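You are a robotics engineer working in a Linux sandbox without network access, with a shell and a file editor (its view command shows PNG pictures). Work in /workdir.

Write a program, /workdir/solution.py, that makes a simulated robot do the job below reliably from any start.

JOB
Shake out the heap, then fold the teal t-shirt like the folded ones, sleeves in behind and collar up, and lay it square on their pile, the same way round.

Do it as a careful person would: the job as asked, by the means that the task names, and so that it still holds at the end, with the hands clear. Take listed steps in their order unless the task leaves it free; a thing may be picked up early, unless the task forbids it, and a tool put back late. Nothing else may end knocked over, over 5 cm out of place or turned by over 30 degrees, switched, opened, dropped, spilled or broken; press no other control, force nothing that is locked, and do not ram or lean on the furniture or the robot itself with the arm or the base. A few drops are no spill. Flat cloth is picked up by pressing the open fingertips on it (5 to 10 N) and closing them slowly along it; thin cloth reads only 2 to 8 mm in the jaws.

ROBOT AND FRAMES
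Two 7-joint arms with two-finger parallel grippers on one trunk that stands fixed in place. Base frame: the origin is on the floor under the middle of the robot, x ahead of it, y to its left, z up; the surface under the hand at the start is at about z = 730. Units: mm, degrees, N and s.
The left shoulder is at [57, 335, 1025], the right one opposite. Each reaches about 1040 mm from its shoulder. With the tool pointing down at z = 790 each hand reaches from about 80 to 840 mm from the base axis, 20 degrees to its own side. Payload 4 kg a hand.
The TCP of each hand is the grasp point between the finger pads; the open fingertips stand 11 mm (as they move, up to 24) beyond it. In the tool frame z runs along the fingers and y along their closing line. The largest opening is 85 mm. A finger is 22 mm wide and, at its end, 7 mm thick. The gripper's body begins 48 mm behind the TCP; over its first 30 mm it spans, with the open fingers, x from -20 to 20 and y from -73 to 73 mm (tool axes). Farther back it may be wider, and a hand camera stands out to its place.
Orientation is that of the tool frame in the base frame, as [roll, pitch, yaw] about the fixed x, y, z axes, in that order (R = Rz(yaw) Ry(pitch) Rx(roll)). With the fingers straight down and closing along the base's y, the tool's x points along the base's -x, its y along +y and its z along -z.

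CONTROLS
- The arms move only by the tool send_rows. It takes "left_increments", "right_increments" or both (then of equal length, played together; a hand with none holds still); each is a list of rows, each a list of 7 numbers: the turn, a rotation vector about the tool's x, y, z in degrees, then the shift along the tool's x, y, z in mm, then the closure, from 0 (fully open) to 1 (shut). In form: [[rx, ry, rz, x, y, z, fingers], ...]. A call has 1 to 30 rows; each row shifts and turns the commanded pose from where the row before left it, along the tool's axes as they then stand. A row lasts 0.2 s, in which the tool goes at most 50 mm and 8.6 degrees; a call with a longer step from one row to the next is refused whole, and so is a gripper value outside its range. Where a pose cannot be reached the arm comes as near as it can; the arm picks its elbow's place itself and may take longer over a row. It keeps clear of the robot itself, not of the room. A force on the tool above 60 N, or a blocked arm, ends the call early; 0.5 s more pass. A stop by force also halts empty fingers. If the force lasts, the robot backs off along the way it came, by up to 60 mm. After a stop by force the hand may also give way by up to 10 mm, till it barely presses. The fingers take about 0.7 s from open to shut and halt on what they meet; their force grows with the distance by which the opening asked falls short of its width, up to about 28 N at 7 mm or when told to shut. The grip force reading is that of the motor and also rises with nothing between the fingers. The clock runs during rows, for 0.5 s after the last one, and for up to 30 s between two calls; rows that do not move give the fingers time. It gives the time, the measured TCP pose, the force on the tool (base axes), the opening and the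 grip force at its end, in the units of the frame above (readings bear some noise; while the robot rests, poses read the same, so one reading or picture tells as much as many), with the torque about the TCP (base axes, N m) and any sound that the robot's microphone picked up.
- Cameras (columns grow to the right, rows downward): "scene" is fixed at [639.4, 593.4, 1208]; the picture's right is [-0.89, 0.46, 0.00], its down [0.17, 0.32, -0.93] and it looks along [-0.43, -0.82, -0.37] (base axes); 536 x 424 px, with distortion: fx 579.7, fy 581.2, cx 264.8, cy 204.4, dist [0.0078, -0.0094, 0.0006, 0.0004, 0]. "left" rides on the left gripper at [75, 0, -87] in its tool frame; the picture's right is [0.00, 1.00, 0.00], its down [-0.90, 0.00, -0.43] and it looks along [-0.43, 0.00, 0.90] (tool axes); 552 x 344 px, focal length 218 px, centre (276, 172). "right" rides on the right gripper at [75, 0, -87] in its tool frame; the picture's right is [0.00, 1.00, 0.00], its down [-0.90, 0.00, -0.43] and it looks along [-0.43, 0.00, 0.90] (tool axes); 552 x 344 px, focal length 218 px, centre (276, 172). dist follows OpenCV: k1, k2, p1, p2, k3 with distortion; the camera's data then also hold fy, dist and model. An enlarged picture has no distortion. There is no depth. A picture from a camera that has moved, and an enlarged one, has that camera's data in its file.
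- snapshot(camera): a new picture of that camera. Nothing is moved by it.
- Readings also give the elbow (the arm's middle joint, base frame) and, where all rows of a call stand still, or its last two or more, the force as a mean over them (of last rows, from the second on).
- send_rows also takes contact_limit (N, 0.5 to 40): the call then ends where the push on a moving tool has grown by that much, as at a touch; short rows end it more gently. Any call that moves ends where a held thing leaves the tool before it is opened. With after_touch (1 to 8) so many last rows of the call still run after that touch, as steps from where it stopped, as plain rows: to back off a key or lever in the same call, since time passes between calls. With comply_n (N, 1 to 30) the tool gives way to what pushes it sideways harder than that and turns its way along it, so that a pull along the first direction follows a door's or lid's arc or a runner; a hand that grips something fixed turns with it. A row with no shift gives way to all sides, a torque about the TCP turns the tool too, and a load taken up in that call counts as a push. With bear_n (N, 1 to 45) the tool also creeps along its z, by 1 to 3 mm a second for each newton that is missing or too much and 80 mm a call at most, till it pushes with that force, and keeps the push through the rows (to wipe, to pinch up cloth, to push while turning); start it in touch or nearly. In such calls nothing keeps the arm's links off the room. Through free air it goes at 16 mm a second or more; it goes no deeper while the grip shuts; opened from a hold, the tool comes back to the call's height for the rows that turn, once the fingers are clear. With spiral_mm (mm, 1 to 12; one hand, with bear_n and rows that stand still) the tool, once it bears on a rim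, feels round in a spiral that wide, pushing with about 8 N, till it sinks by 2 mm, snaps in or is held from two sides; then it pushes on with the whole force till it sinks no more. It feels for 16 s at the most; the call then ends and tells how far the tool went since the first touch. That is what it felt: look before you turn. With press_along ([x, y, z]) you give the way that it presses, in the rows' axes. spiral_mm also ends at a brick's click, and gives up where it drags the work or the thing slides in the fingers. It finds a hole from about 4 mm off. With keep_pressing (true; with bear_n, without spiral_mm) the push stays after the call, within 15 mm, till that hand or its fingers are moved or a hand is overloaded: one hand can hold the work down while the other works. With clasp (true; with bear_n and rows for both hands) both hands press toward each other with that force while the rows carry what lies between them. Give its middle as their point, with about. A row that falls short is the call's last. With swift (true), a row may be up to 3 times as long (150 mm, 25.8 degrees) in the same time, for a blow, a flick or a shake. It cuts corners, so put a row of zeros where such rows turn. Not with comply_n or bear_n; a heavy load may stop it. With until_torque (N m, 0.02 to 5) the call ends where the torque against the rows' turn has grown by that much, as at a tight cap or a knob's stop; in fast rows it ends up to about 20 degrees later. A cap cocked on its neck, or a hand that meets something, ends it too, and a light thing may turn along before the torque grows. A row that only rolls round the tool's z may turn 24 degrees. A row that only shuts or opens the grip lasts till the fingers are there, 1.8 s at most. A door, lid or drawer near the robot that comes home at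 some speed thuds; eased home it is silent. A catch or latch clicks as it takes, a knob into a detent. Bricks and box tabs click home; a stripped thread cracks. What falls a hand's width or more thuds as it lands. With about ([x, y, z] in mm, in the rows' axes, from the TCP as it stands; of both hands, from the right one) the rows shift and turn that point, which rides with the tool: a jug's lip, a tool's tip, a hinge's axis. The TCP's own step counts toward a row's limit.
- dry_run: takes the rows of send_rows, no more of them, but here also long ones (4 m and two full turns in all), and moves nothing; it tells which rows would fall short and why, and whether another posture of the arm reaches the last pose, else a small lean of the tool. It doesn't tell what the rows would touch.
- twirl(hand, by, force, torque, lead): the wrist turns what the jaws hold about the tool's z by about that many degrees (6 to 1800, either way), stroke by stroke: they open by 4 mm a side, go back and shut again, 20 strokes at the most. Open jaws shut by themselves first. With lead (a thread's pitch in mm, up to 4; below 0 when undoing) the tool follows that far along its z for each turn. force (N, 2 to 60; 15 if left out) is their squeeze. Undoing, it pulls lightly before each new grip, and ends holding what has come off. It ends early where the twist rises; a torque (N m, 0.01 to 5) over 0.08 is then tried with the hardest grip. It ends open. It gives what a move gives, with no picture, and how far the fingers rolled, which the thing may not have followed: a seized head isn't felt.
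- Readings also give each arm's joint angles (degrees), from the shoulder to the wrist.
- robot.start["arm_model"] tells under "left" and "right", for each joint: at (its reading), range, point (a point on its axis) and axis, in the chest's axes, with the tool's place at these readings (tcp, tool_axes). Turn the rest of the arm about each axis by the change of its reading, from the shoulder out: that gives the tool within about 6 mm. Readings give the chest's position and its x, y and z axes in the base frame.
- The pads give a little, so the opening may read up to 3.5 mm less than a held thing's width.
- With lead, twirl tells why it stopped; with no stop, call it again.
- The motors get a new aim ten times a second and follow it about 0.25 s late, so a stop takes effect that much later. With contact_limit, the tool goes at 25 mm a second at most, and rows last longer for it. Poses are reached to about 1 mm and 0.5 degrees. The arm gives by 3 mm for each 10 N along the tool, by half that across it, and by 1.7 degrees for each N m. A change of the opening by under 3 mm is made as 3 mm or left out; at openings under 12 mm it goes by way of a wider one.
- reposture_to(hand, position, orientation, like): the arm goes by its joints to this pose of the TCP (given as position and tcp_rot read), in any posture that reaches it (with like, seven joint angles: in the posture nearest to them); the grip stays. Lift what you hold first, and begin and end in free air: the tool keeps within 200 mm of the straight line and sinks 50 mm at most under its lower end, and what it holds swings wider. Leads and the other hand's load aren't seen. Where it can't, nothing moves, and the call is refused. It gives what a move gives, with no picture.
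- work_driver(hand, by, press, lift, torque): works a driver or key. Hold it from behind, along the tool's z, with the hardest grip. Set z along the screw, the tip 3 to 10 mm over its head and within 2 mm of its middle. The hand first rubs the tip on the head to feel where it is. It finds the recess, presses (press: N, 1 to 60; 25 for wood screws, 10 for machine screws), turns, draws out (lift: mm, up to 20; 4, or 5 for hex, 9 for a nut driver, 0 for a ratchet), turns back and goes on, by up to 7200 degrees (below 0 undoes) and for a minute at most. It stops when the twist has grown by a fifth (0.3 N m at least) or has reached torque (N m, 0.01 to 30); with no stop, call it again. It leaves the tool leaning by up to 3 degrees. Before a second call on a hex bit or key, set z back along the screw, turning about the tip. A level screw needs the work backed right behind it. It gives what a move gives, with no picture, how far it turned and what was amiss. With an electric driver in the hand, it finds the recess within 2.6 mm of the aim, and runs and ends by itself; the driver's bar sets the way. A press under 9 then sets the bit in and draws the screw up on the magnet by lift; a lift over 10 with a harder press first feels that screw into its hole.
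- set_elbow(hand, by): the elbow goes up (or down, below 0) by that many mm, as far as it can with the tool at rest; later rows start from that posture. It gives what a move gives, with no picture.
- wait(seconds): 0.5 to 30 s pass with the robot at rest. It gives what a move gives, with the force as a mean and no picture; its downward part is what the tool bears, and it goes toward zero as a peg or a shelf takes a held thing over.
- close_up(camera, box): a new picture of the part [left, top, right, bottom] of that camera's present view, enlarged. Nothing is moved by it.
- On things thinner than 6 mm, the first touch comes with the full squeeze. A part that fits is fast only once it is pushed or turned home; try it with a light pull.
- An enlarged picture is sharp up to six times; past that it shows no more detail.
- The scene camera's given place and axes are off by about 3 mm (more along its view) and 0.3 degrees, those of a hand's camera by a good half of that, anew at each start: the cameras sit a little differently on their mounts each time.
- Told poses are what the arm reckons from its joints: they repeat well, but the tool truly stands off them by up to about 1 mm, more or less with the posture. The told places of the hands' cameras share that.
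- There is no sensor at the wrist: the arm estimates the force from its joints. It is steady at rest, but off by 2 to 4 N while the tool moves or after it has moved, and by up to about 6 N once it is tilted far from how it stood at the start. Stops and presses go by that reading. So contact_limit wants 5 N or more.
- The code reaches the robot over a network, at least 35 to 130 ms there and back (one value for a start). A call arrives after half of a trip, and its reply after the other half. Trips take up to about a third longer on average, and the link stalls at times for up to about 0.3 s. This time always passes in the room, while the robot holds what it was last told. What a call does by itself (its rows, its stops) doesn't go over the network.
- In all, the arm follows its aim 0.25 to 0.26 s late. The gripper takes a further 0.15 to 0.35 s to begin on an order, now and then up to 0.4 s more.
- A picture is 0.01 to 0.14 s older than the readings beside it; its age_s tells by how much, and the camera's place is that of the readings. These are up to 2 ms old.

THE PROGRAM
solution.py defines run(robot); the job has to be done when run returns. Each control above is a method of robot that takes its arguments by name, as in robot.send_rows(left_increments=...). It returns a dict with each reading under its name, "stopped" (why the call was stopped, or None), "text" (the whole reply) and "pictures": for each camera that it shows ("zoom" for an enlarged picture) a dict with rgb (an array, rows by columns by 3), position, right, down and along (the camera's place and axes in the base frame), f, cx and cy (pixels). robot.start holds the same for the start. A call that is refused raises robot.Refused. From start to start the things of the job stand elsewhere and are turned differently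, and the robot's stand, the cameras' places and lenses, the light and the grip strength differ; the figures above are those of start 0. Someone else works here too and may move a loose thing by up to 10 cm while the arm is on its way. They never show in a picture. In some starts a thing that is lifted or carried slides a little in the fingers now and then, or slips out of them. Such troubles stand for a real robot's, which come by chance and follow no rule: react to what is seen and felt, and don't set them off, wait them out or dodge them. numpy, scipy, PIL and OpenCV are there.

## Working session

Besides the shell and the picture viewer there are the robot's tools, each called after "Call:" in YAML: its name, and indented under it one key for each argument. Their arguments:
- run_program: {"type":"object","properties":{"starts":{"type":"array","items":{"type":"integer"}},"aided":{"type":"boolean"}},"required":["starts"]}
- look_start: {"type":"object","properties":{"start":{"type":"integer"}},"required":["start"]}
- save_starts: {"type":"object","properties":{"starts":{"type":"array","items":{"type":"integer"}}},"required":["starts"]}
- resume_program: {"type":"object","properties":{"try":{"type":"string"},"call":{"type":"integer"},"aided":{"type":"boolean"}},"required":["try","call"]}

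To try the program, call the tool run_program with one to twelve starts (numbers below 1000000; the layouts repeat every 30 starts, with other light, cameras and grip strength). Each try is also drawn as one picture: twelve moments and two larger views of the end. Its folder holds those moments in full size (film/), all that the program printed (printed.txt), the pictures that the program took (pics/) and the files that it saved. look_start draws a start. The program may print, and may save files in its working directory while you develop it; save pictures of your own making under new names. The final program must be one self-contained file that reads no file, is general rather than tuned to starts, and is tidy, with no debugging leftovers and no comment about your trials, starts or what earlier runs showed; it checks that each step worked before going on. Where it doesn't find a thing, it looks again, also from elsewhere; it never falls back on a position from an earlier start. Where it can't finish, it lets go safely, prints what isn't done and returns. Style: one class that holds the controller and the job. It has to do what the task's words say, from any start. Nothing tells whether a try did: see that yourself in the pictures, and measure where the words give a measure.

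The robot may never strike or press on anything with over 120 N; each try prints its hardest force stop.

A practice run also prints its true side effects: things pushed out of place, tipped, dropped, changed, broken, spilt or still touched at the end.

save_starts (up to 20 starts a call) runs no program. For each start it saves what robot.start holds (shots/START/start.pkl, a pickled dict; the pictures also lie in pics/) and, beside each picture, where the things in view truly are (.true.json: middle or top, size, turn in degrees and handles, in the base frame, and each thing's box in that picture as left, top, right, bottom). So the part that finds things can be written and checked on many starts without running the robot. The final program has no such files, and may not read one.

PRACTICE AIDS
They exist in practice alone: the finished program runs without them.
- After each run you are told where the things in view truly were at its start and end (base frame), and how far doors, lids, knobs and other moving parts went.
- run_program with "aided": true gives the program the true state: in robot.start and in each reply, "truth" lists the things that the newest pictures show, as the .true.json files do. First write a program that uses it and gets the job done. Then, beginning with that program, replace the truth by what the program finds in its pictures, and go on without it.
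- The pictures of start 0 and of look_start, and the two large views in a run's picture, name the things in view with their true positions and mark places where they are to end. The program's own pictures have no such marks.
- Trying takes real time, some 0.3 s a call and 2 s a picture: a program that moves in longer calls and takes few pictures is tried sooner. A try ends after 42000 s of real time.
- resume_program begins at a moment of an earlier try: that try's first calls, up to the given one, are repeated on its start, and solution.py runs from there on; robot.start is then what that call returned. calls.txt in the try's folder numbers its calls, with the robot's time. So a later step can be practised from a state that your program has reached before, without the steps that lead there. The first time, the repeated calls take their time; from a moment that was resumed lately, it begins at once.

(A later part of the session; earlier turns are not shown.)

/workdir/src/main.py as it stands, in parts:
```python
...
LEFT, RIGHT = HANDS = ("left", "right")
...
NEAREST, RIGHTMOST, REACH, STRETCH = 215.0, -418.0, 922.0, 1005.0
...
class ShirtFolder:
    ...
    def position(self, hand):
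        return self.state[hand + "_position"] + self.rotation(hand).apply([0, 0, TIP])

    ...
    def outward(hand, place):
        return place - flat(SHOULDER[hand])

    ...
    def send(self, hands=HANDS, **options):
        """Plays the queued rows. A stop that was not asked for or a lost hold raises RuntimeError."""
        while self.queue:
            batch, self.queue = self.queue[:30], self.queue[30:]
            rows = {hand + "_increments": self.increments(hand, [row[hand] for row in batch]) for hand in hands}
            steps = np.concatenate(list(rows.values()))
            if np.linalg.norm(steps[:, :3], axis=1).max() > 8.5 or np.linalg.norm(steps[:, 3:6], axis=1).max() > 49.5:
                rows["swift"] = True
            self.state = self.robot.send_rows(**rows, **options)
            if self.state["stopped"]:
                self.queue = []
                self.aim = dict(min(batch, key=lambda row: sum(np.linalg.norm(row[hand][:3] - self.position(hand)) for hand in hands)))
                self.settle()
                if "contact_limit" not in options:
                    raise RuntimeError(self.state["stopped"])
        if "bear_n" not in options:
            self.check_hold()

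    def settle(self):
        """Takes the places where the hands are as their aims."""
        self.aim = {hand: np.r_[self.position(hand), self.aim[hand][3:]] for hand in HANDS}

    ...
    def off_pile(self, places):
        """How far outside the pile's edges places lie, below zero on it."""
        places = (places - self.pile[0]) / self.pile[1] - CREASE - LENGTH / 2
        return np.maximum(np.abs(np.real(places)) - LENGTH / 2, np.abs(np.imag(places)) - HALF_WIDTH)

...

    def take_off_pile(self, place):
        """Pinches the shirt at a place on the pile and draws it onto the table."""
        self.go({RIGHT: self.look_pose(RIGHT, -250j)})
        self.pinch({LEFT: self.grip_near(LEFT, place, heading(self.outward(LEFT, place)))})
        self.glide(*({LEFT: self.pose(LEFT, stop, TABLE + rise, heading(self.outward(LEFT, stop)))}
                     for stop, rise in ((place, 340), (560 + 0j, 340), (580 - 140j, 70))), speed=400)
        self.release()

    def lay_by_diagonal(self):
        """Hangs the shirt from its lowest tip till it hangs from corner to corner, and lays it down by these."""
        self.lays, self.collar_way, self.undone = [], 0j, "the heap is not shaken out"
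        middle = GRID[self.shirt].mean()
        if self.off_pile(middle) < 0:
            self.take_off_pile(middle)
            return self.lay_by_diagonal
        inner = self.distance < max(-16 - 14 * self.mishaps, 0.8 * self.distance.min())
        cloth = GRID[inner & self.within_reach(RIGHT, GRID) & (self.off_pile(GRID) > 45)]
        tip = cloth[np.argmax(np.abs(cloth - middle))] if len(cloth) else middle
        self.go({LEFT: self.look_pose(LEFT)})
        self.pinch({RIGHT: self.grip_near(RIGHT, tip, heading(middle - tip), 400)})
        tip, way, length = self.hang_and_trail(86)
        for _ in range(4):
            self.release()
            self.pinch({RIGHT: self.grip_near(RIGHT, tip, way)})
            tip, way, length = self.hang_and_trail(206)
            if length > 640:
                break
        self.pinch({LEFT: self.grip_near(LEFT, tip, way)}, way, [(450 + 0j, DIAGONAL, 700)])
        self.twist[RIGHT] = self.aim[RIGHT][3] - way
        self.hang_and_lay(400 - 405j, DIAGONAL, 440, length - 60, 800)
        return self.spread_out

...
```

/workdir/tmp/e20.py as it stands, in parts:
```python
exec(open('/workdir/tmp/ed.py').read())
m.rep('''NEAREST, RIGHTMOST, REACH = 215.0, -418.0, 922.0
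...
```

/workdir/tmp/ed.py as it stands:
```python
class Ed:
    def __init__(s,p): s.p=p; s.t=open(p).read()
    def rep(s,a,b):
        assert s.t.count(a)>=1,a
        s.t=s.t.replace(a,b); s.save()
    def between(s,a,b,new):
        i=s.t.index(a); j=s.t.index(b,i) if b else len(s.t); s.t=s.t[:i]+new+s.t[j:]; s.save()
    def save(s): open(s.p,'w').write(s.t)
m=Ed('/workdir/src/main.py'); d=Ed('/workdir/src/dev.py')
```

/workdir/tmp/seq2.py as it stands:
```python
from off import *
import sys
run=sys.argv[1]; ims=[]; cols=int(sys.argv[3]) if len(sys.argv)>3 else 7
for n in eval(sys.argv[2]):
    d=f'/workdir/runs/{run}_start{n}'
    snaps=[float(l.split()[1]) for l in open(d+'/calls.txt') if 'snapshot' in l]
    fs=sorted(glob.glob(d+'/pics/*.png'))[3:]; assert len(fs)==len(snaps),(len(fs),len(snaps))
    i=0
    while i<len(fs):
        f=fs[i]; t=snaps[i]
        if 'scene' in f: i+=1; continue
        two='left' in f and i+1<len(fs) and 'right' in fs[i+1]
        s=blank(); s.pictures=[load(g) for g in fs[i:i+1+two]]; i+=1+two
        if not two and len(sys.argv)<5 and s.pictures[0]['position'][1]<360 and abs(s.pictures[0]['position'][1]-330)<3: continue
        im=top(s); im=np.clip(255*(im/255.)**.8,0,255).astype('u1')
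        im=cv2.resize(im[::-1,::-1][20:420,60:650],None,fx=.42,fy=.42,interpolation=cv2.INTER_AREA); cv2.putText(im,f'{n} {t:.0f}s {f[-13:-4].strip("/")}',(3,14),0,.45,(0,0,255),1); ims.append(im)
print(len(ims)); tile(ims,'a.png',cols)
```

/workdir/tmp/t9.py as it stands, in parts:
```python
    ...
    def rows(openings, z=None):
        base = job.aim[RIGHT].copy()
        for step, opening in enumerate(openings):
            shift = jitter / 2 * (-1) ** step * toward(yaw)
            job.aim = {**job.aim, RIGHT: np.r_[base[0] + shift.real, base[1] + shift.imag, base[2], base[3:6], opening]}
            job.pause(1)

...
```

Call:
resume_program:
  try: "018_start140"
  call: 2

```text
start 140: the program crashed; ended at 78 s after 16 calls; force stops 0; side effects: none; picture: runs/019_start140/film.png
truly, at the start (base frame, mm): teal t-shirt middle [430.0, 29.0, 784.0], its own corners (two of the hem, then the upper outer ends) [[348.0, 68.0, 732.0], [373.0, 50.0, 732.0], [342.0, -20.0, 756.0], [353.0, -13.0, 731.0]], the middle of its top edge [460.0, 19.0, 817.0], 10% lying open
truly, at the end (base frame, mm): teal t-shirt middle [444.0, 14.0, 767.0], its own corners (two of the hem, then the upper outer ends) [[348.0, 68.0, 732.0], [373.0, 50.0, 732.0], [339.0, -34.0, 765.0], [351.0, -12.0, 732.0]], the middle of its top edge [507.0, -62.0, 762.0], 15% lying open; folded purple t-shirt middle [516.0, 516.0, 759.0], turned -70.0 degrees; folded grey t-shirt middle [526.0, 521.0, 739.0], turned -73.0 degrees
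54.0, 96.0, 10.0]}
row 20 {'left': [623.0, 628.0, 848.0, 108.0, 10.0], 'right': [684.0, 447.0, 848.0, 108.0, 10.0]}
row 21 {'left': [553.0, 660.0, 845.0, 112.0, 10.0], 'right': [624.0, 482.0, 845.0, 112.0, 10.0]}
row 22 {'left': [475.0, 646.0, 845.0, 112.0, 10.0], 'right': [546.0, 467.0, 845.0, 112.0, 10.0]}
row 23 {'left': [402.0, 616.0, 838.0, 112.0, 10.0], 'right': [473.0, 437.0, 838.0, 112.0, 10.0]}
row 24 {'left': [348.0, 574.0, 804.0, 111.0, 10.0], 'right': [415.0, 394.0, 804.0, 111.0, 10.0]}
row 25 {'left': [324.0, 552.0, 784.0, 110.0, 10.0], 'right': [389.0, 371.0, 784.0, 110.0, 10.0]}
row 26 {'left': [324.0, 552.0, 784.0, 110.0, 40.0], 'right': [389.0, 371.0, 784.0, 110.0, 40.0]}
row 27 {'left': [324.0, 552.0, 784.0, 110.0, 40.0], 'right': [389.0, 371.0, 784.0, 110.0, 40.0]}
row 28 {'left': [324.0, 552.0, 784.0, 110.0, 40.0], 'right': [389.0, 371.0, 784.0, 110.0, 40.0]}
row 29 {'left': [324.0, 552.0, 785.0, 110.0, 40.0], 'right': [389.0, 371.0, 785.0, 110.0, 40.0]}
row 30 {'left': [324.0, 552.0, 785.0, 110.0, 40.0], 'right': [389.0, 371.0, 785.0, 110.0, 40.0]}
row 31 {'left': [324.0, 552.0, 786.0, 110.0, 40.0], 'right': [389.0, 371.0, 786.0, 110.0, 40.0]}
row 32 {'left': [296.0, 541.0, 790.0, 110.0, 40.0], 'right': [361.0, 361.0, 790.0, 110.0, 40.0]}
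row 33 {'left': [296.0, 541.0, 855.0, 110.0, 40.0], 'right': [361.0, 361.0, 855.0, 110.0, 40.0]}
row 34 {'left': [296.0, 541.0, 920.0, 110.0, 40.0], 'right': [361.0, 361.0, 920.0, 110.0, 40.0]}
send_rows 30 swift clock 76.5 stopped None L [325.8, 552.9, 803.8] R [389.1, 365.6, 807.3] RJ [55.7, 73.8, -34.3, 28.2, 29.1, 70.4, 39.7] LJ [-19.6, 30.6, 28.0, 124.7, -28.2, 30.8, -40.8]
     text: ["left joints allow a turn about the tool's z of: [310.0, -170.0]", "right joints allow a turn about the tool's z of: [220.0, -140.0]"]
send_rows 5 swift clock 78.4 stopped None L [295.5, 542.2, 944.5] R [358.1, 355.6, 944.5] RJ [60.1, 62.4, -32.0, 27.5, 30.0, 80.8, 35.2] LJ [-7.1, 9.7, 40.9, 118.7, -8.1, 54.2, -57.4]
     text: ["left joints allow a turn about the tool's z of: [240.0, -150.0]", "right joints allow a turn about the tool's z of: [220.0, -140.0]"]
Traceback (most recent call last):
  File "solution.py", line 1045, in run
    raise RuntimeError('arm test only')
RuntimeError: arm test only
```

```bash
cd /workdir; cp src/main.py solution.py; cat runs/019_start140/printed.txt | cut -c1-420
```

```text
==== stretch 2000
reposture_to 0  clock 18.2 stopped None L [409.7, 329.9, 1339.6] R [412.0, -80.8, 1339.4] RJ [38.1, 5.5, 4.2, 50.2, -1.2, 99.4, -17.7] LJ [-1.2, -5.7, -0.4, 61.6, -0.6, 98.9, 1.7]
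     text: []
reposture_to 0  clock 19.0 stopped None L [409.7, 329.9, 1339.6] R [412.0, -80.8, 1339.4] RJ [38.1, 5.5, 4.2, 50.2, -1.2, 99.4, -17.7] LJ [-1.2, -5.7, -0.4, 61.6, -0.6, 98.9, 1.7]
     text: []
reposture_to 0  clock 23.2 stopped None L [409.7, 329.9, 1339.6] R [471.4, -69.9, 908.6] RJ [50.5, 22.8, 14.3, 111.2, 12.2, 29.3, -42.9] LJ [-1.2, -5.7, -0.4, 61.6, -0.6, 98.9, 1.7]
     text: []
reposture_to 0  clock 27.1 stopped None L [658.9, -53.5, 910.0] R [471.3, -69.8, 908.6] RJ [50.5, 22.8, 14.3, 111.2, 12.2, 29.3, -42.9] LJ [37.0, 61.6, 18.2, 30.2, -15.7, 84.4, -32.8]
     text: []
send_rows 3 swift clock 28.4 stopped None L [660.3, -53.2, 787.5] R [469.8, -69.9, 786.4] RJ [51.1, 37.9, 16.1, 117.0, 11.7, 9.4, -46.6] LJ [36.3, 72.0, 16.9, 29.2, -16.0, 79.4, -32.9]
     text: ["left joints allow a turn about the tool's z of: [220.0, -150.0]", "right joints allow a turn about the tool's z of: [210.0, -280.0]"]
send_rows 2  clock 29.9 stopped None L [660.7, -53.7, 788.6] R [471.3, -69.6, 786.2] RJ [51.6, 38.0, 16.7, 117.6, 12.0, 8.1, -46.6] LJ [36.2, 72.1, 16.9, 28.6, -16.0, 79.8, -33.0]
     text: ["left joints allow a turn about the tool's z of: [220.0, -150.0]", "right joints allow a turn about the tool's z of: [210.0, -280.0]"]
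row 0 {'left': [666.0, -77.0, 772.0, 5.0, 10.0], 'right': [475.0, -93.0, 772.0, 5.0, 10.0]}
row 1 {'left': [667.0, -125.0, 790.0, 5.0, 10.0], 'right': [475.0, -141.0, 790.0, 5.0, 10.0]}
row 2 {'left': [667.0, -173.0, 807.0, 5.0, 10.0], 'right': [476.0, -189.0, 807.0, 5.0, 10.0]}
row 3 {'left': [668.0, -223.0, 820.0, 5.0, 10.0], 'right': [476.0, -239.0, 820.0, 5.0, 10.0]}
row 4 {'left': [668.0, -273.0, 832.0, 5.0, 10.0], 'right': [477.0, -289.0, 832.0, 5.0, 10.0]}
row 5 {'left': [668.0, -298.0, 838.0, 5.0, 10.0], 'right': [477.0, -314.0, 838.0, 5.0, 10.0]}
row 6 {'left': [669.0, -260.0, 839.0, 5.0, 10.0], 'right': [477.0, -275.0, 839.0, 5.0, 10.0]}
row 7 {'left': [669.0, -182.0, 840.0, 5.0, 10.0], 'right': [478.0, -198.0, 840.0, 5.0, 10.0]}
row 8 {'left': [671.0, -104.0, 841.0, 5.0, 10.0], 'right': [480.0, -120.0, 841.0, 5.0, 10.0]}
row 9 {'left': [675.0, -26.0, 843.0, 5.0, 10.0], 'right': [483.0, -42.0, 843.0, 5.0, 10.0]}
row 10 {'left': [679.0, 51.0, 845.0, 5.0, 10.0], 'right': [487.0, 35.0, 845.0, 5.0, 10.0]}
row 11 {'left': [685.0, 129.0, 848.0, 5.0, 10.0], 'right': [494.0, 112.0, 848.0, 5.0, 10.0]}
row 12 {'left': [707.0, 203.0, 851.0, 8.0, 10.0], 'right': [517.0, 177.0, 851.0, 8.0, 10.0]}
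row 13 {'left': [744.0, 271.0, 854.0, 14.0, 10.0], 'right': [558.0, 225.0, 854.0, 14.0, 10.0]}
row 14 {'left': [786.0, 337.0, 858.0, 22.0, 10.0], 'right': [608.0, 265.0, 858.0, 22.0, 10.0]}
row 15 {'left': [827.0, 403.0, 861.0, 32.0, 10.0], 'right': [664.0, 302.0, 861.0, 32.0, 10.0]}
row 16 {'left': [861.0, 473.0, 864.0, 44.0, 10.0], 'right': [723.0, 339.0, 864.0, 44.0, 10.0]}
row 17 {'left': [874.0, 536.0, 866.0, 57.0, 10.0], 'right': [770.0, 375.0, 866.0, 57.0, 10.0]}
row 18 {'left': [862.0, 578.0, 866.0, 67.0, 10.0], 'right': [787.0, 401.0, 866.0, 67.0, 10.0]}
row 19 {'left': [808.0, 621.0, 861.0, 82.0, 10.0], 'right': [781.0, 432.0, 861.0, 82.0, 10.0]}
row 20 {'left': [738.0, 652.0, 854.0, 97.0, 10.0], 'right': [760.0, 463.0, 854.0, 97.0, 10.0]}
row 21 {'left': [663.0, 671.0, 848.0, 108.0, 10.0], 'right': [722.0, 488.0, 848.0, 108.0, 10.0]}
row 22 {'left': [600.0, 674.0, 846.0, 112.0, 10.0], 'right': [671.0, 495.0, 846.0, 112.0, 10.0]}
row 23 {'left': [544.0, 665.0, 845.0, 112.0, 10.0], 'right': [616.0, 487.0, 845.0, 112.0, 10.0]}
row 24 {'left': [469.0, 644.0, 845.0, 112.0, 10.0], 'right': [541.0, 466.0, 845.0, 112.0, 10.0]}
row 25 {'left': [399.0, 614.0, 837.0, 112.0, 10.0], 'right': [470.0, 436.0, 837.0, 112.0, 10.0]}
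row 26 {'left': [347.0, 574.0, 804.0, 110.0, 10.0], 'right': [414.0, 394.0, 804.0, 110.0, 10.0]}
row 27 {'left': [324.0, 552.0, 784.0, 110.0, 10.0], 'right': [389.0, 371.0, 784.0, 110.0, 10.0]}
row 28 {'left': [324.0, 552.0, 784.0, 110.0, 40.0], 'right': [389.0, 371.0, 784.0, 110.0, 40.0]}
row 29 {'left': [324.0, 552.0, 784.0, 110.0, 40.0], 'right': [389.0, 371.0, 784.0, 110.0, 40.0]}
row 30 {'left': [324.0, 552.0, 784.0, 110.0, 40.0], 'right': [389.0, 371.0, 784.0, 110.0, 40.0]}
row 31 {'left': [324.0, 552.0, 785.0, 110.0, 40.0], 'right': [389.0, 371.0, 785.0, 110.0, 40.0]}
row 32 {'left': [324.0, 552.0, 785.0, 110.0, 40.0], 'right': [389.0, 371.0, 785.0, 110.0, 40.0]}
row 33 {'left': [324.0, 552.0, 786.0, 110.0, 40.0], 'right': [389.0, 371.0, 786.0, 110.0, 40.0]}
row 34 {'left': [296.0, 541.0, 790.0, 110.0, 40.0], 'right': [361.0, 361.0, 790.0, 110.0, 40.0]}
row 35 {'left': [296.0, 541.0, 855.0, 110.0, 40.0], 'right': [361.0, 361.0, 855.0, 110.0, 40.0]}
row 36 {'left': [296.0, 541.0, 920.0, 110.0, 40.0], 'right': [361.0, 361.0, 920.0, 110.0, 40.0]}
send_rows 30 swift clock 37.5 stopped None L [735.5, 649.0, 879.5] R [761.8, 418.2, 862.3] RJ [42.8, 98.4, -3.5, 2.3, 82.9, -13.2, -48.1] LJ [-19.5, 66.0, 28.6, 28.0, -27.4, 79.7, -63.9]
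     text: ['right hand out of reach, approached as far as the arm can: row 21 (row 21: joint 4 at its end (1 is at the shoulder); short by 29.0 mm and 9.0 degrees)', "left joints allow a turn about the tool's z of: [250.0, -110.0]", "right joints allow a turn about the tool's z of: [130.0, -220.0]"]
send_rows 7 swift clock 48.0 stopped None L [295.9, 543.2, 946.5] R [359.6, 356.5, 942.2] RJ [59.7, 61.9, -30.9, 28.9, 28.6, 79.2, 35.5] LJ [-7.0, 9.8, 40.6, 118.2, -7.4, 54.8, -58.1]
     text: ["left joints allow a turn about the tool's z of: [240.0, -150.0]", "right joints allow a turn about the tool's z of: [220.0, -140.0]"]
==== stretch 1005
reposture_to 0  clock 52.2 stopped None L [295.9, 543.2, 946.6] R [411.5, -80.7, 1340.0] RJ [35.2, 5.5, 0.1, 50.3, -0.1, 99.2, -18.4] LJ [-7.0, 9.7, 40.6, 118.2, -7.4, 54.8, -58.1]
     text: []
reposture_to 0  clock 55.9 stopped None L [410.1, 330.2, 1339.9] R [411.7, -80.6, 1339.9] RJ [35.2, 5.5, 0.1, 50.3, -0.1, 99.2, -18.4] LJ [4.7, -5.7, 4.4, 61.4, 0.3, 99.2, 0.4]
     text: []
reposture_to 0  clock 60.1 stopped None L [409.7, 330.2, 1339.5] R [470.3, -69.4, 908.1] RJ [51.0, 22.9, 14.8, 110.9, 11.9, 29.7, -42.9] LJ [4.8, -5.8, 4.4, 61.6, 0.3, 99.1, 0.4]
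     text: []
reposture_to 0  clock 63.8 stopped None L [658.8, -52.9, 909.5] R [470.6, -69.3, 908.5] RJ [51.0, 22.9, 14.8, 110.9, 11.9, 29.8, -42.9] LJ [36.9, 61.7, 18.1, 30.0, -15.7, 84.7, -32.8]
     text: []
send_rows 3 swift clock 65.1 stopped None L [660.8, -53.8, 788.7] R [470.9, -69.6, 786.6] RJ [51.0, 37.9, 16.1, 117.3, 11.3, 8.7, -45.8] LJ [36.4, 72.1, 17.0, 28.6, -15.7, 79.8, -33.1]
     text: ["left joints allow a turn about the tool's z of: [220.0, -150.0]", "right joints allow a turn about the tool's z of: [210.0, -280.0]"]
send_rows 2  clock 66.7 stopped None L [660.5, -54.0, 787.8] R [471.5, -69.8, 785.7] RJ [51.5, 38.1, 16.7, 117.4, 11.3, 8.4, -46.0] LJ [36.4, 72.2, 17.0, 28.6, -15.7, 79.7, -33.2]
     text: ["left joints allow a turn about the tool's z of: [220.0, -150.0]", "right joints allow a turn about the tool's z of: [210.0, -280.0]"]
row 0 {'left': [666.0, -77.0, 772.0, 5.0, 10.0], 'right': [475.0, -93.0, 772.0, 5.0, 10.0]}
row 1 {'left': [667.0, -125.0, 790.0, 5.0, 10.0], 'right': [475.0, -141.0, 790.0, 5.0, 10.0]}
row 2 {'left': [667.0, -173.0, 807.0, 5.0, 10.0], 'right': [476.0, -189.0, 807.0, 5.0, 10.0]}
row 3 {'left': [668.0, -223.0, 820.0, 5.0, 10.0], 'right': [476.0, -239.0, 820.0, 5.0, 10.0]}
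row 4 {'left': [668.0, -273.0, 832.0, 5.0, 10.0], 'right': [477.0, -289.0, 832.0, 5.0, 10.0]}
row 5 {'left': [668.0, -298.0, 838.0, 5.0, 10.0], 'right': [477.0, -314.0, 838.0, 5.0, 10.0]}
row 6 {'left': [669.0, -258.0, 839.0, 5.0, 10.0], 'right': [477.0, -274.0, 839.0, 5.0, 10.0]}
row 7 {'left': [670.0, -178.0, 840.0, 5.0, 10.0], 'right': [478.0, -194.0, 840.0, 5.0, 10.0]}
row 8 {'left': [672.0, -98.0, 842.0, 5.0, 10.0], 'right': [480.0, -114.0, 842.0, 5.0, 10.0]}
row 9 {'left': [675.0, -18.0, 844.0, 5.0, 10.0], 'right': [484.0, -34.0, 844.0, 5.0, 10.0]}
row 10 {'left': [679.0, 61.0, 846.0, 5.0, 10.0], 'right': [488.0, 45.0, 846.0, 5.0, 10.0]}
row 11 {'left': [687.0, 141.0, 848.0, 5.0, 10.0], 'right': [496.0, 124.0, 848.0, 5.0, 10.0]}
row 12 {'left': [713.0, 216.0, 852.0, 9.0, 10.0], 'right': [523.0, 187.0, 852.0, 9.0, 10.0]}
row 13 {'left': [753.0, 285.0, 855.0, 15.0, 10.0], 'right': [568.0, 234.0, 855.0, 15.0, 10.0]}
row 14 {'left': [796.0, 352.0, 858.0, 24.0, 10.0], 'right': [621.0, 274.0, 858.0, 24.0, 10.0]}
row 15 {'left': [837.0, 421.0, 862.0, 35.0, 10.0], 'right': [680.0, 311.0, 862.0, 35.0, 10.0]}
row 16 {'left': [866.0, 493.0, 865.0, 48.0, 10.0], 'right': [739.0, 350.0, 865.0, 48.0, 10.0]}
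row 17 {'left': [846.0, 546.0, 866.0, 64.0, 10.0], 'right': [762.0, 374.0, 866.0, 64.0, 10.0]}
row 18 {'left': [775.0, 579.0, 861.0, 81.0, 10.0], 'right': [745.0, 391.0, 861.0, 81.0, 10.0]}
row 19 {'left': [699.0, 604.0, 854.0, 96.0, 10.0], 'right': [720.0, 416.0, 854.0, 96.0, 10.0]}
row 20 {'left': [623.0, 628.0, 848.0, 108.0, 10.0], 'right': [684.0, 447.0, 848.0, 108.0, 10.0]}
row 21 {'left': [553.0, 660.0, 845.0, 112.0, 10.0], 'right': [624.0, 482.0, 845.0, 112.0, 10.0]}
row 22 {'left': [475.0, 646.0, 845.0, 112.0, 10.0], 'right': [546.0, 467.0, 845.0, 112.0, 10.0]}
row 23 {'left': [402.0, 616.0, 838.0, 112.0, 10.0], 'right': [473.0, 437.0, 838.0, 112.0, 10.0]}
row 24 {'left': [348.0, 574.0, 804.0, 111.0, 10.0], 'right': [415.0, 394.0, 804.0, 111.0, 10.0]}
row 25 {'left': [324.0, 552.0, 784.0, 110.0, 10.0], 'right': [389.0, 371.0, 784.0, 110.0, 10.0]}
row 26 {'left': [324.0, 552.0, 784.0, 110.0, 40.0], 'right': [389.0, 371.0, 784.0, 110.0, 40.0]}
row 27 {'left': [324.0, 552.0, 784.0, 110.0, 40.0], 'right': [389.0, 371.0, 784.0, 110.0, 40.0]}
row 28 {'left': [324.0, 552.0, 784.0, 110.0, 40.0], 'right': [389.0, 371.0, 784.0, 110.0, 40.0]}
row 29 {'left': [324.0, 552.0, 785.0, 110.0, 40.0], 'right': [389.0, 371.0, 785.0, 110.0, 40.0]}
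row 30 {'left': [324.0, 552.0, 785.0, 110.0, 40.0], 'right': [389.0, 371.0, 785.0, 110.0, 40.0]}
row 31 {'left': [324.0, 552.0, 786.0, 110.0, 40.0], 'right': [389.0, 371.0, 786.0, 110.0, 40.0]}
row 32 {'left': [296.0, 541.0, 790.0, 110.0, 40.0], 'right': [361.0, 361.0, 790.0, 110.0, 40.0]}
row 33 {'left': [296.0, 541.0, 855.0, 110.0, 40.0], 'right': [361.0, 361.0, 855.0, 110.0, 40.0]}
row 34 {'left': [296.0, 541.0, 920.0, 110.0, 40.0], 'right': [361.0, 361.0, 920.0, 110.0, 40.0]}
send_rows 30 swift clock 76.5 stopped None L [325.8, 552.9, 803.8] R [389.1, 365.6, 807.3] RJ [55.7, 73.8, -34.3, 28.2, 29.1, 70.4, 39.7] LJ [-19.6, 30.6, 28.0, 124.7, -28.2, 30.8, -40.8]
     text: ["left joints allow a turn about the tool's z of: [310.0, -170.0]", "right joints allow a turn about the tool's z of: [220.0, -140.0]"]
send_rows 5 swift clock 78.4 stopped None L [295.5, 542.2, 944.5] R [358.1, 355.6, 944.5] RJ [60.1, 62.4, -32.0, 27.5, 30.0, 80.8, 35.2] LJ [-7.1, 9.7, 40.9, 118.7, -8.1, 54.2, -57.4]
     text: ["left joints allow a turn about the tool's z of: [240.0, -150.0]", "right joints allow a turn about the tool's z of: [220.0, -140.0]"]
Traceback (most recent call last):
  File "solution.py", line 1045, in run
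    raise RuntimeError('arm test only')
RuntimeError: arm test only
```

```bash
cd /workdir; cat > tmp/e21.py <<'EOF'
exec(open('/workdir/tmp/ed.py').read())
m.rep('''        """Plays the queued rows. A stop that was not asked for or a lost hold raises RuntimeError."""
''','''        """Plays the queued rows, going on after one that falls short. A stop that was not asked for or a lost hold raises RuntimeError."""
''')
m.rep('''            if self.state["stopped"]:
                self.queue = []
                self.aim = dict(min(batch, key=lambda row: sum(np.linalg.norm(row[hand][:3] - self.position(hand)) for hand in hands)))
                self.settle()
                if "contact_limit" not in options:
                    raise RuntimeError(self.state["stopped"])
''','''            misses = [sum(np.linalg.norm(row[hand][:3] - self.position(hand)) for hand in hands) for row in batch]
            reached = np.argmin(misses)
            if self.state["stopped"]:
                self.queue, self.aim = [], dict(batch[reached])
                self.settle()
                if "contact_limit" not in options:
                    raise RuntimeError(self.state["stopped"])
            elif misses[-1] > misses[reached] + 30 and not options:
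                self.queue = batch[reached + 1:] + self.queue
''')
m.rep('''    def take_off_pile(self, place):
        """Pinches the shirt at a place on the pile and draws it onto the table."""''','''    def fetch(self, place):
        """Pinches the shirt on or near the pile with the left hand and draws it to the middle of the table."""''')
m.rep('''        if self.off_pile(middle) < 0:
            self.take_off_pile(middle)
''','''        if self.off_pile(middle) < 0 or abs(self.outward(RIGHT, middle)) > REACH:
            self.fetch(middle)
''')
EOF
python3 tmp/e21.py; grep -n "take_off_pile" -r src sim | head; grep -n "SHORT" -B25 -A25 sim/robot.py | sed -n 1,110p
```

```text
src/dev.py:12:                     "fold_second_side", "lay_on_pile", "check_pile", "put_down", "pinch", "take_off_pile"):
138-                if name!='finger' and min(a[2]-s.ground(a),b[2]-s.ground(b))-r<0: say(h+'table',f'{h} {name} TABLE {a.round()} {b.round()}')
139-                if segdist(a,b,np.array([570,-115,1800.]),np.array([570,300,1800.]))<r+30: say(h+'lamp',f'{h} {name} LAMP')
140-            for a,b,r,name in body[h][2:]:
141-                if segdist(a,b,P[1]*[1,1,0]+[0,0,760],P[1])<r+52 or segdist(a,b,np.array([40,0,760.]),np.array([40,0,1800.]))<r+30: say(h+'base',f'{h} {name} BASE')
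142-        for a,b,r,n1 in body['left']:
143-            for c,d,q,n2 in body['right']:
144-                if np.linalg.norm(a+b-c-d)<900 and segdist(a,b,c,d)<r+q+10: say('self',f'SELF left {n1} right {n2} {segdist(a,b,c,d)-r-q:.0f} at {s.p["left"].round()} {s.p["right"].round()}')
145-    def send_rows(s,left_increments=None,right_increments=None,swift=False,bear_n=None,contact_limit=None,**other):
146-        assert not other and not(swift and bear_n),other
147-        rows={h:r for h,r in(('left',left_increments),('right',right_increments)) if r}; n={len(r) for r in rows.values()}; assert len(n)==1; n=n.pop(); assert n<=30
148-        m=3 if swift else 1
149-        for r in sum(rows.values(),[]):
150-            if np.linalg.norm(r[3:6])>50*m or np.linalg.norm(r[:3])>(24 if np.hypot(r[0],r[1])<.01 and not swift else 8.6*m) or not 0<=r[6]<=1: raise Refused(str(r))
151-        s.calls+=1
152-        if s.shove and s.rs.rand()<.15 and not any(s.hold.values()) and s.t<20:
153-            s.shove=False; d=s.rs.uniform(-70,70,2); s.c.set(s.c.x+[*d,0]); s.note(f'SHOVE {d.round()}')
154-        cmd={h:(s.p[h].copy(),s.R[h].copy()) for h in rows}; creep={h:0. for h in rows}; seen=set(); stopped=None; s.lost=False
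155-        f0={h:s.force(h) for h in rows}; goal={}; late={h:[s.g[h]]*12 for h in rows}
156-        for i in range(n+1):
157-            nxt={}; ticks=10 if i<n else 32
158-            for h in rows:
159-                p,R=cmd[h]; r=rows[h][i] if i<n else [0]*6+[rows[h][-1][6] if not stopped else late[h][-1]]
160-                pt,Rt=p+R@r[3:6],R@Rot.from_rotvec(r[:3],degrees=True).as_matrix(); q0=s.q[h]
161-                s.q[h],e,er,P=s.arm[h].ik(q0,pt,Rt,14); nxt[h]=(pt,Rt,r)
162-                if e>3 or er>1.5:
163:                    if h+'short' not in seen: seen.add(h+'short'); s.note(f'{h} SHORT {e:.0f} {er:.0f} at {pt.round()} q {s.q[h].round()}')
164-                    pt,Rt=s.arm[h].fk(s.q[h])[:2]
165-                nxt[h]+=(pt,Rt); ticks=max(ticks,int(np.abs(s.q[h]-q0).max()/(130 if swift else 70)/TICK))
166-                if contact_limit: ticks=max(ticks,int(np.linalg.norm(r[3:6])/25/TICK))
167-            s.check(seen); a0={h:goal.get(h,(s.p[h],s.R[h])) if i==0 else last[h] for h in rows}; last={h:nxt[h][3:] for h in rows}
168-            rv={h:Rot.from_matrix(a0[h][1].T@last[h][1]).as_rotvec() for h in rows}
169-            for k in range(ticks):
170-                u=(k+1)/ticks
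171-                for h in rows:
172-                    R=a0[h][1]@cv2.Rodrigues(rv[h]*u)[0]; p=a0[h][0]+(last[h][0]-a0[h][0])*u+R[:,2]*creep[h]; d=s.depth(h,p,R)
173-                    s.push[h]=max(0,d*3.3); goal[h]=(p+[0,0,max(d,0)],R)
174-                    if bear_n: creep[h]=min(80,creep[h]+(bear_n-s.push[h])*2*TICK)
175-                    late[h].append(nxt[h][2][6]); s.g[h]=late[h].pop(0)
176-                s.tick(goal)
177-                if not stopped:
178-                    if s.lost: stopped='what was held has left the hand'
179-                    elif max(s.push.values())>60: stopped='force'; s.note(f'FORCE {s.push}')
180-                    elif contact_limit and k%3==0 and any(np.linalg.norm(s.force(h)-f0[h])>contact_limit for h in rows): stopped='contact'
181-                    if stopped: break
182-            if max(s.push.values())>25 and 'push' not in seen: seen.add('push'); s.note(f'push {s.push}')
183-            if stopped:
184-                for h in rows: s.q[h]=s.arm[h].ik(s.q[h],*goal[h],8)[0]
185-                for _ in range(30): s.tick(goal)
186-                break
187-            cmd={h:nxt[h][:2] for h in rows}
188-        for h in rows:
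```

```bash
cd /workdir/tmp; python3 seq2.py 018 "[133,135]" 7; cp a.png s1.png; python3 seq2.py 018 "[141,134,136]" 7; cp a.png s2.png; python3 meas.py 018 "range(132,144)"; python3 meas.py 016 "range(120,132)"
```

```text
63
54
132 pile [143. 136. 171. 179.] | edges vs seen pile [-1.  8. -2.  3.] vs nominal [ -1.   1. -17.  -4.] | size 285.0 351.0 | min side [ -7. -19.] | out of line [2. 3.] beyond median [3. 9.] | collar off -10
133 pile [137. 137. 172. 179.] | edges vs seen pile [ 9. -0. -1. 10.] vs nominal [  3.  -6. -15.   3.] | size 283.0 360.0 | min side [ -9. -16.] | out of line [2. 8.] beyond median [8. 9.] | collar off -3
134 pile [139. 136. 166. 178.] | edges vs seen pile [ 7. 20. 28.  0.] vs nominal [ 3. 12.  8. -8.] | size 302.0 372.0 | min side [-14. -10.] | out of line [3. 9.] beyond median [11. 18.] | collar off 13
135 pile [138. 136. 166. 180.] | edges vs seen pile [ 9.  1. 20. 14.] vs nominal [ 5. -6. -0.  8.] | size 285.0 379.0 | min side [ -4. -19.] | out of line [3. 0.] beyond median [ 5. 10.] | collar off -5
136 pile [138. 137. 167. 180.] | edges vs seen pile [-2. 21. -6. 11.] vs nominal [ -7.  15. -25.   5.] | size 294.0 352.0 | min side [-15.  -8.] | out of line [1. 8.] beyond median [ 2. 18.] | collar off -9
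137 pile [145. 133. 170. 183.] | edges vs seen pile [12. -0.  2.  7.] vs nominal [ 14. -11. -14.   4.] | size 290.0 363.0 | min side [  6. -24.] | out of line [1. 7.] beyond median [3. 9.] | collar off -10
138 pile [136. 142. 167. 180.] | edges vs seen pile [ 6. 18.  6.  5.] vs nominal [ -1.  17. -12.  -0.] | size 301.0 359.0 | min side [-8.  0.] | out of line [2. 2.] beyond median [ 2. 11.] | collar off -16
139 pile [144. 136. 168. 178.] | edges vs seen pile [ 1.  5. 12. 14.] vs nominal [ 2. -2. -6.  6.] | size 286.0 372.0 | min side [-10. -24.] | out of line [4. 2.] beyond median [ 5. 12.] | collar off -4
140 pile [141. 136. 168. 175.] | edges vs seen pile [ -49.  188.  260. -292.] vs nominal [ -51.  181.  242. -302.] | size 416.0 312.0 | min side [-143. -143.] | out of line [  0. 159.] beyond median [ 92. 324.] | collar off -261
141 pile [141. 135. 171. 179.] | edges vs seen pile [21. -9.  7.  4.] vs nominal [ 19. -16.  -8.  -3.] | size 288.0 361.0 | min side [ -1. -31.] | out of line [4. 9.] beyond median [11. 10.] | collar off 10
142 pile [138. 139. 174. 176.] | edges vs seen pile [ 9.  6. -3.  4.] vs nominal [  4.   2. -15.  -5.] | size 292.0 352.0 | min side [ -9. -14.] | out of line [ 5. 10.] beyond median [ 9. 12.] | collar off -16
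143 pile [140. 138. 170. 179.] | edges vs seen pile [14.  7. 13.  7.] vs nominal [12.  2. -3.  0.] | size 300.0 369.0 | min side [  0. -20.] | out of line [5. 3.] beyond median [ 4. 12.] | collar off -19
120 pile [139. 138. 170. 178.] | edges vs seen pile [ 3. 15. -0. 13.] vs nominal [ -1.  10. -17.   5.] | size 295.0 360.0 | min side [ -9. -11.] | out of line [4. 7.] beyond median [ 4. 16.] | collar off -6
121 pile [139. 140. 171. 179.] | edges vs seen pile [17.  1. -3. 16.] vs nominal [ 13.  -2. -18.   9.] | size 297.0 363.0 | min side [ -5. -14.] | out of line [ 2. 11.] beyond median [9. 8.] | collar off 26
122 pile [140. 134. 169. 181.] | edges vs seen pile [19. -2.  9.  8.] vs nominal [ 16. -10.  -8.   3.] | size 291.0 366.0 | min side [-11. -21.] | out of line [2. 9.] beyond median [14.  7.] | collar off 10
123 pile [140. 139. 174. 178.] | edges vs seen pile [1. 8. 3. 3.] vs nominal [ -2.   5. -10.  -5.] | size 289.0 357.0 | min side [-18. -11.] | out of line [2. 4.] beyond median [ 8. 11.] | collar off -3
124 pile [141. 135. 170. 178.] | edges vs seen pile [6. 4. 2. 9.] vs nominal [  4.  -4. -14.   1.] | size 286.0 359.0 | min side [ -5. -18.] | out of line [2. 4.] beyond median [ 3. 10.] | collar off -12
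125 pile [140. 137. 170. 178.] | edges vs seen pile [ 3.  1. 11. 10.] vs nominal [-0. -5. -5.  3.] | size 281.0 370.0 | min side [-10. -16.] | out of line [4. 5.] beyond median [3. 8.] | collar off 3
126 pile [141. 136. 171. 179.] | edges vs seen pile [-1. 19.  4.  5.] vs nominal [ -3.  12. -12.  -2.] | size 294.0 358.0 | min side [-10. -14.] | out of line [ 2. 13.] beyond median [ 3. 16.] | collar off -6
127 pile [142. 137. 168. 183.] | edges vs seen pile [ 7. -0.  9. 11.] vs nominal [ 6. -6. -9.  8.] | size 286.0 371.0 | min side [ -2. -16.] | out of line [2. 2.] beyond median [3. 7.] | collar off -8
128 pile [137. 141. 169. 178.] | edges vs seen pile [ 1.  4.  8. 12.] vs nominal [-6.  2. -9.  4.] | size 282.0 367.0 | min side [-14. -10.] | out of line [2. 3.] beyond median [3. 7.] | collar off -6
129 pile [140. 137. 172. 175.] | edges vs seen pile [10.  3. 17. 13.] vs nominal [ 6. -3.  2.  2.] | size 289.0 376.0 | min side [-9. -8.] | out of line [2. 2.] beyond median [5. 3.] | collar off -9
130 pile [141. 136. 170. 177.] | edges vs seen pile [11.  0.  8. 10.] vs nominal [ 9. -7. -8.  2.] | size 288.0 366.0 | min side [ -2. -25.] | out of line [ 2. 10.] beyond median [ 6. 11.] | collar off -18
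131 pile [143. 134. 172. 181.] | edges vs seen pile [14. -3.  7. 14.] vs nominal [ 14. -13.  -8.   9.] | size 287.0 373.0 | min side [ -0. -24.] | out of line [4. 2.] beyond median [4. 3.] | collar off -6
```

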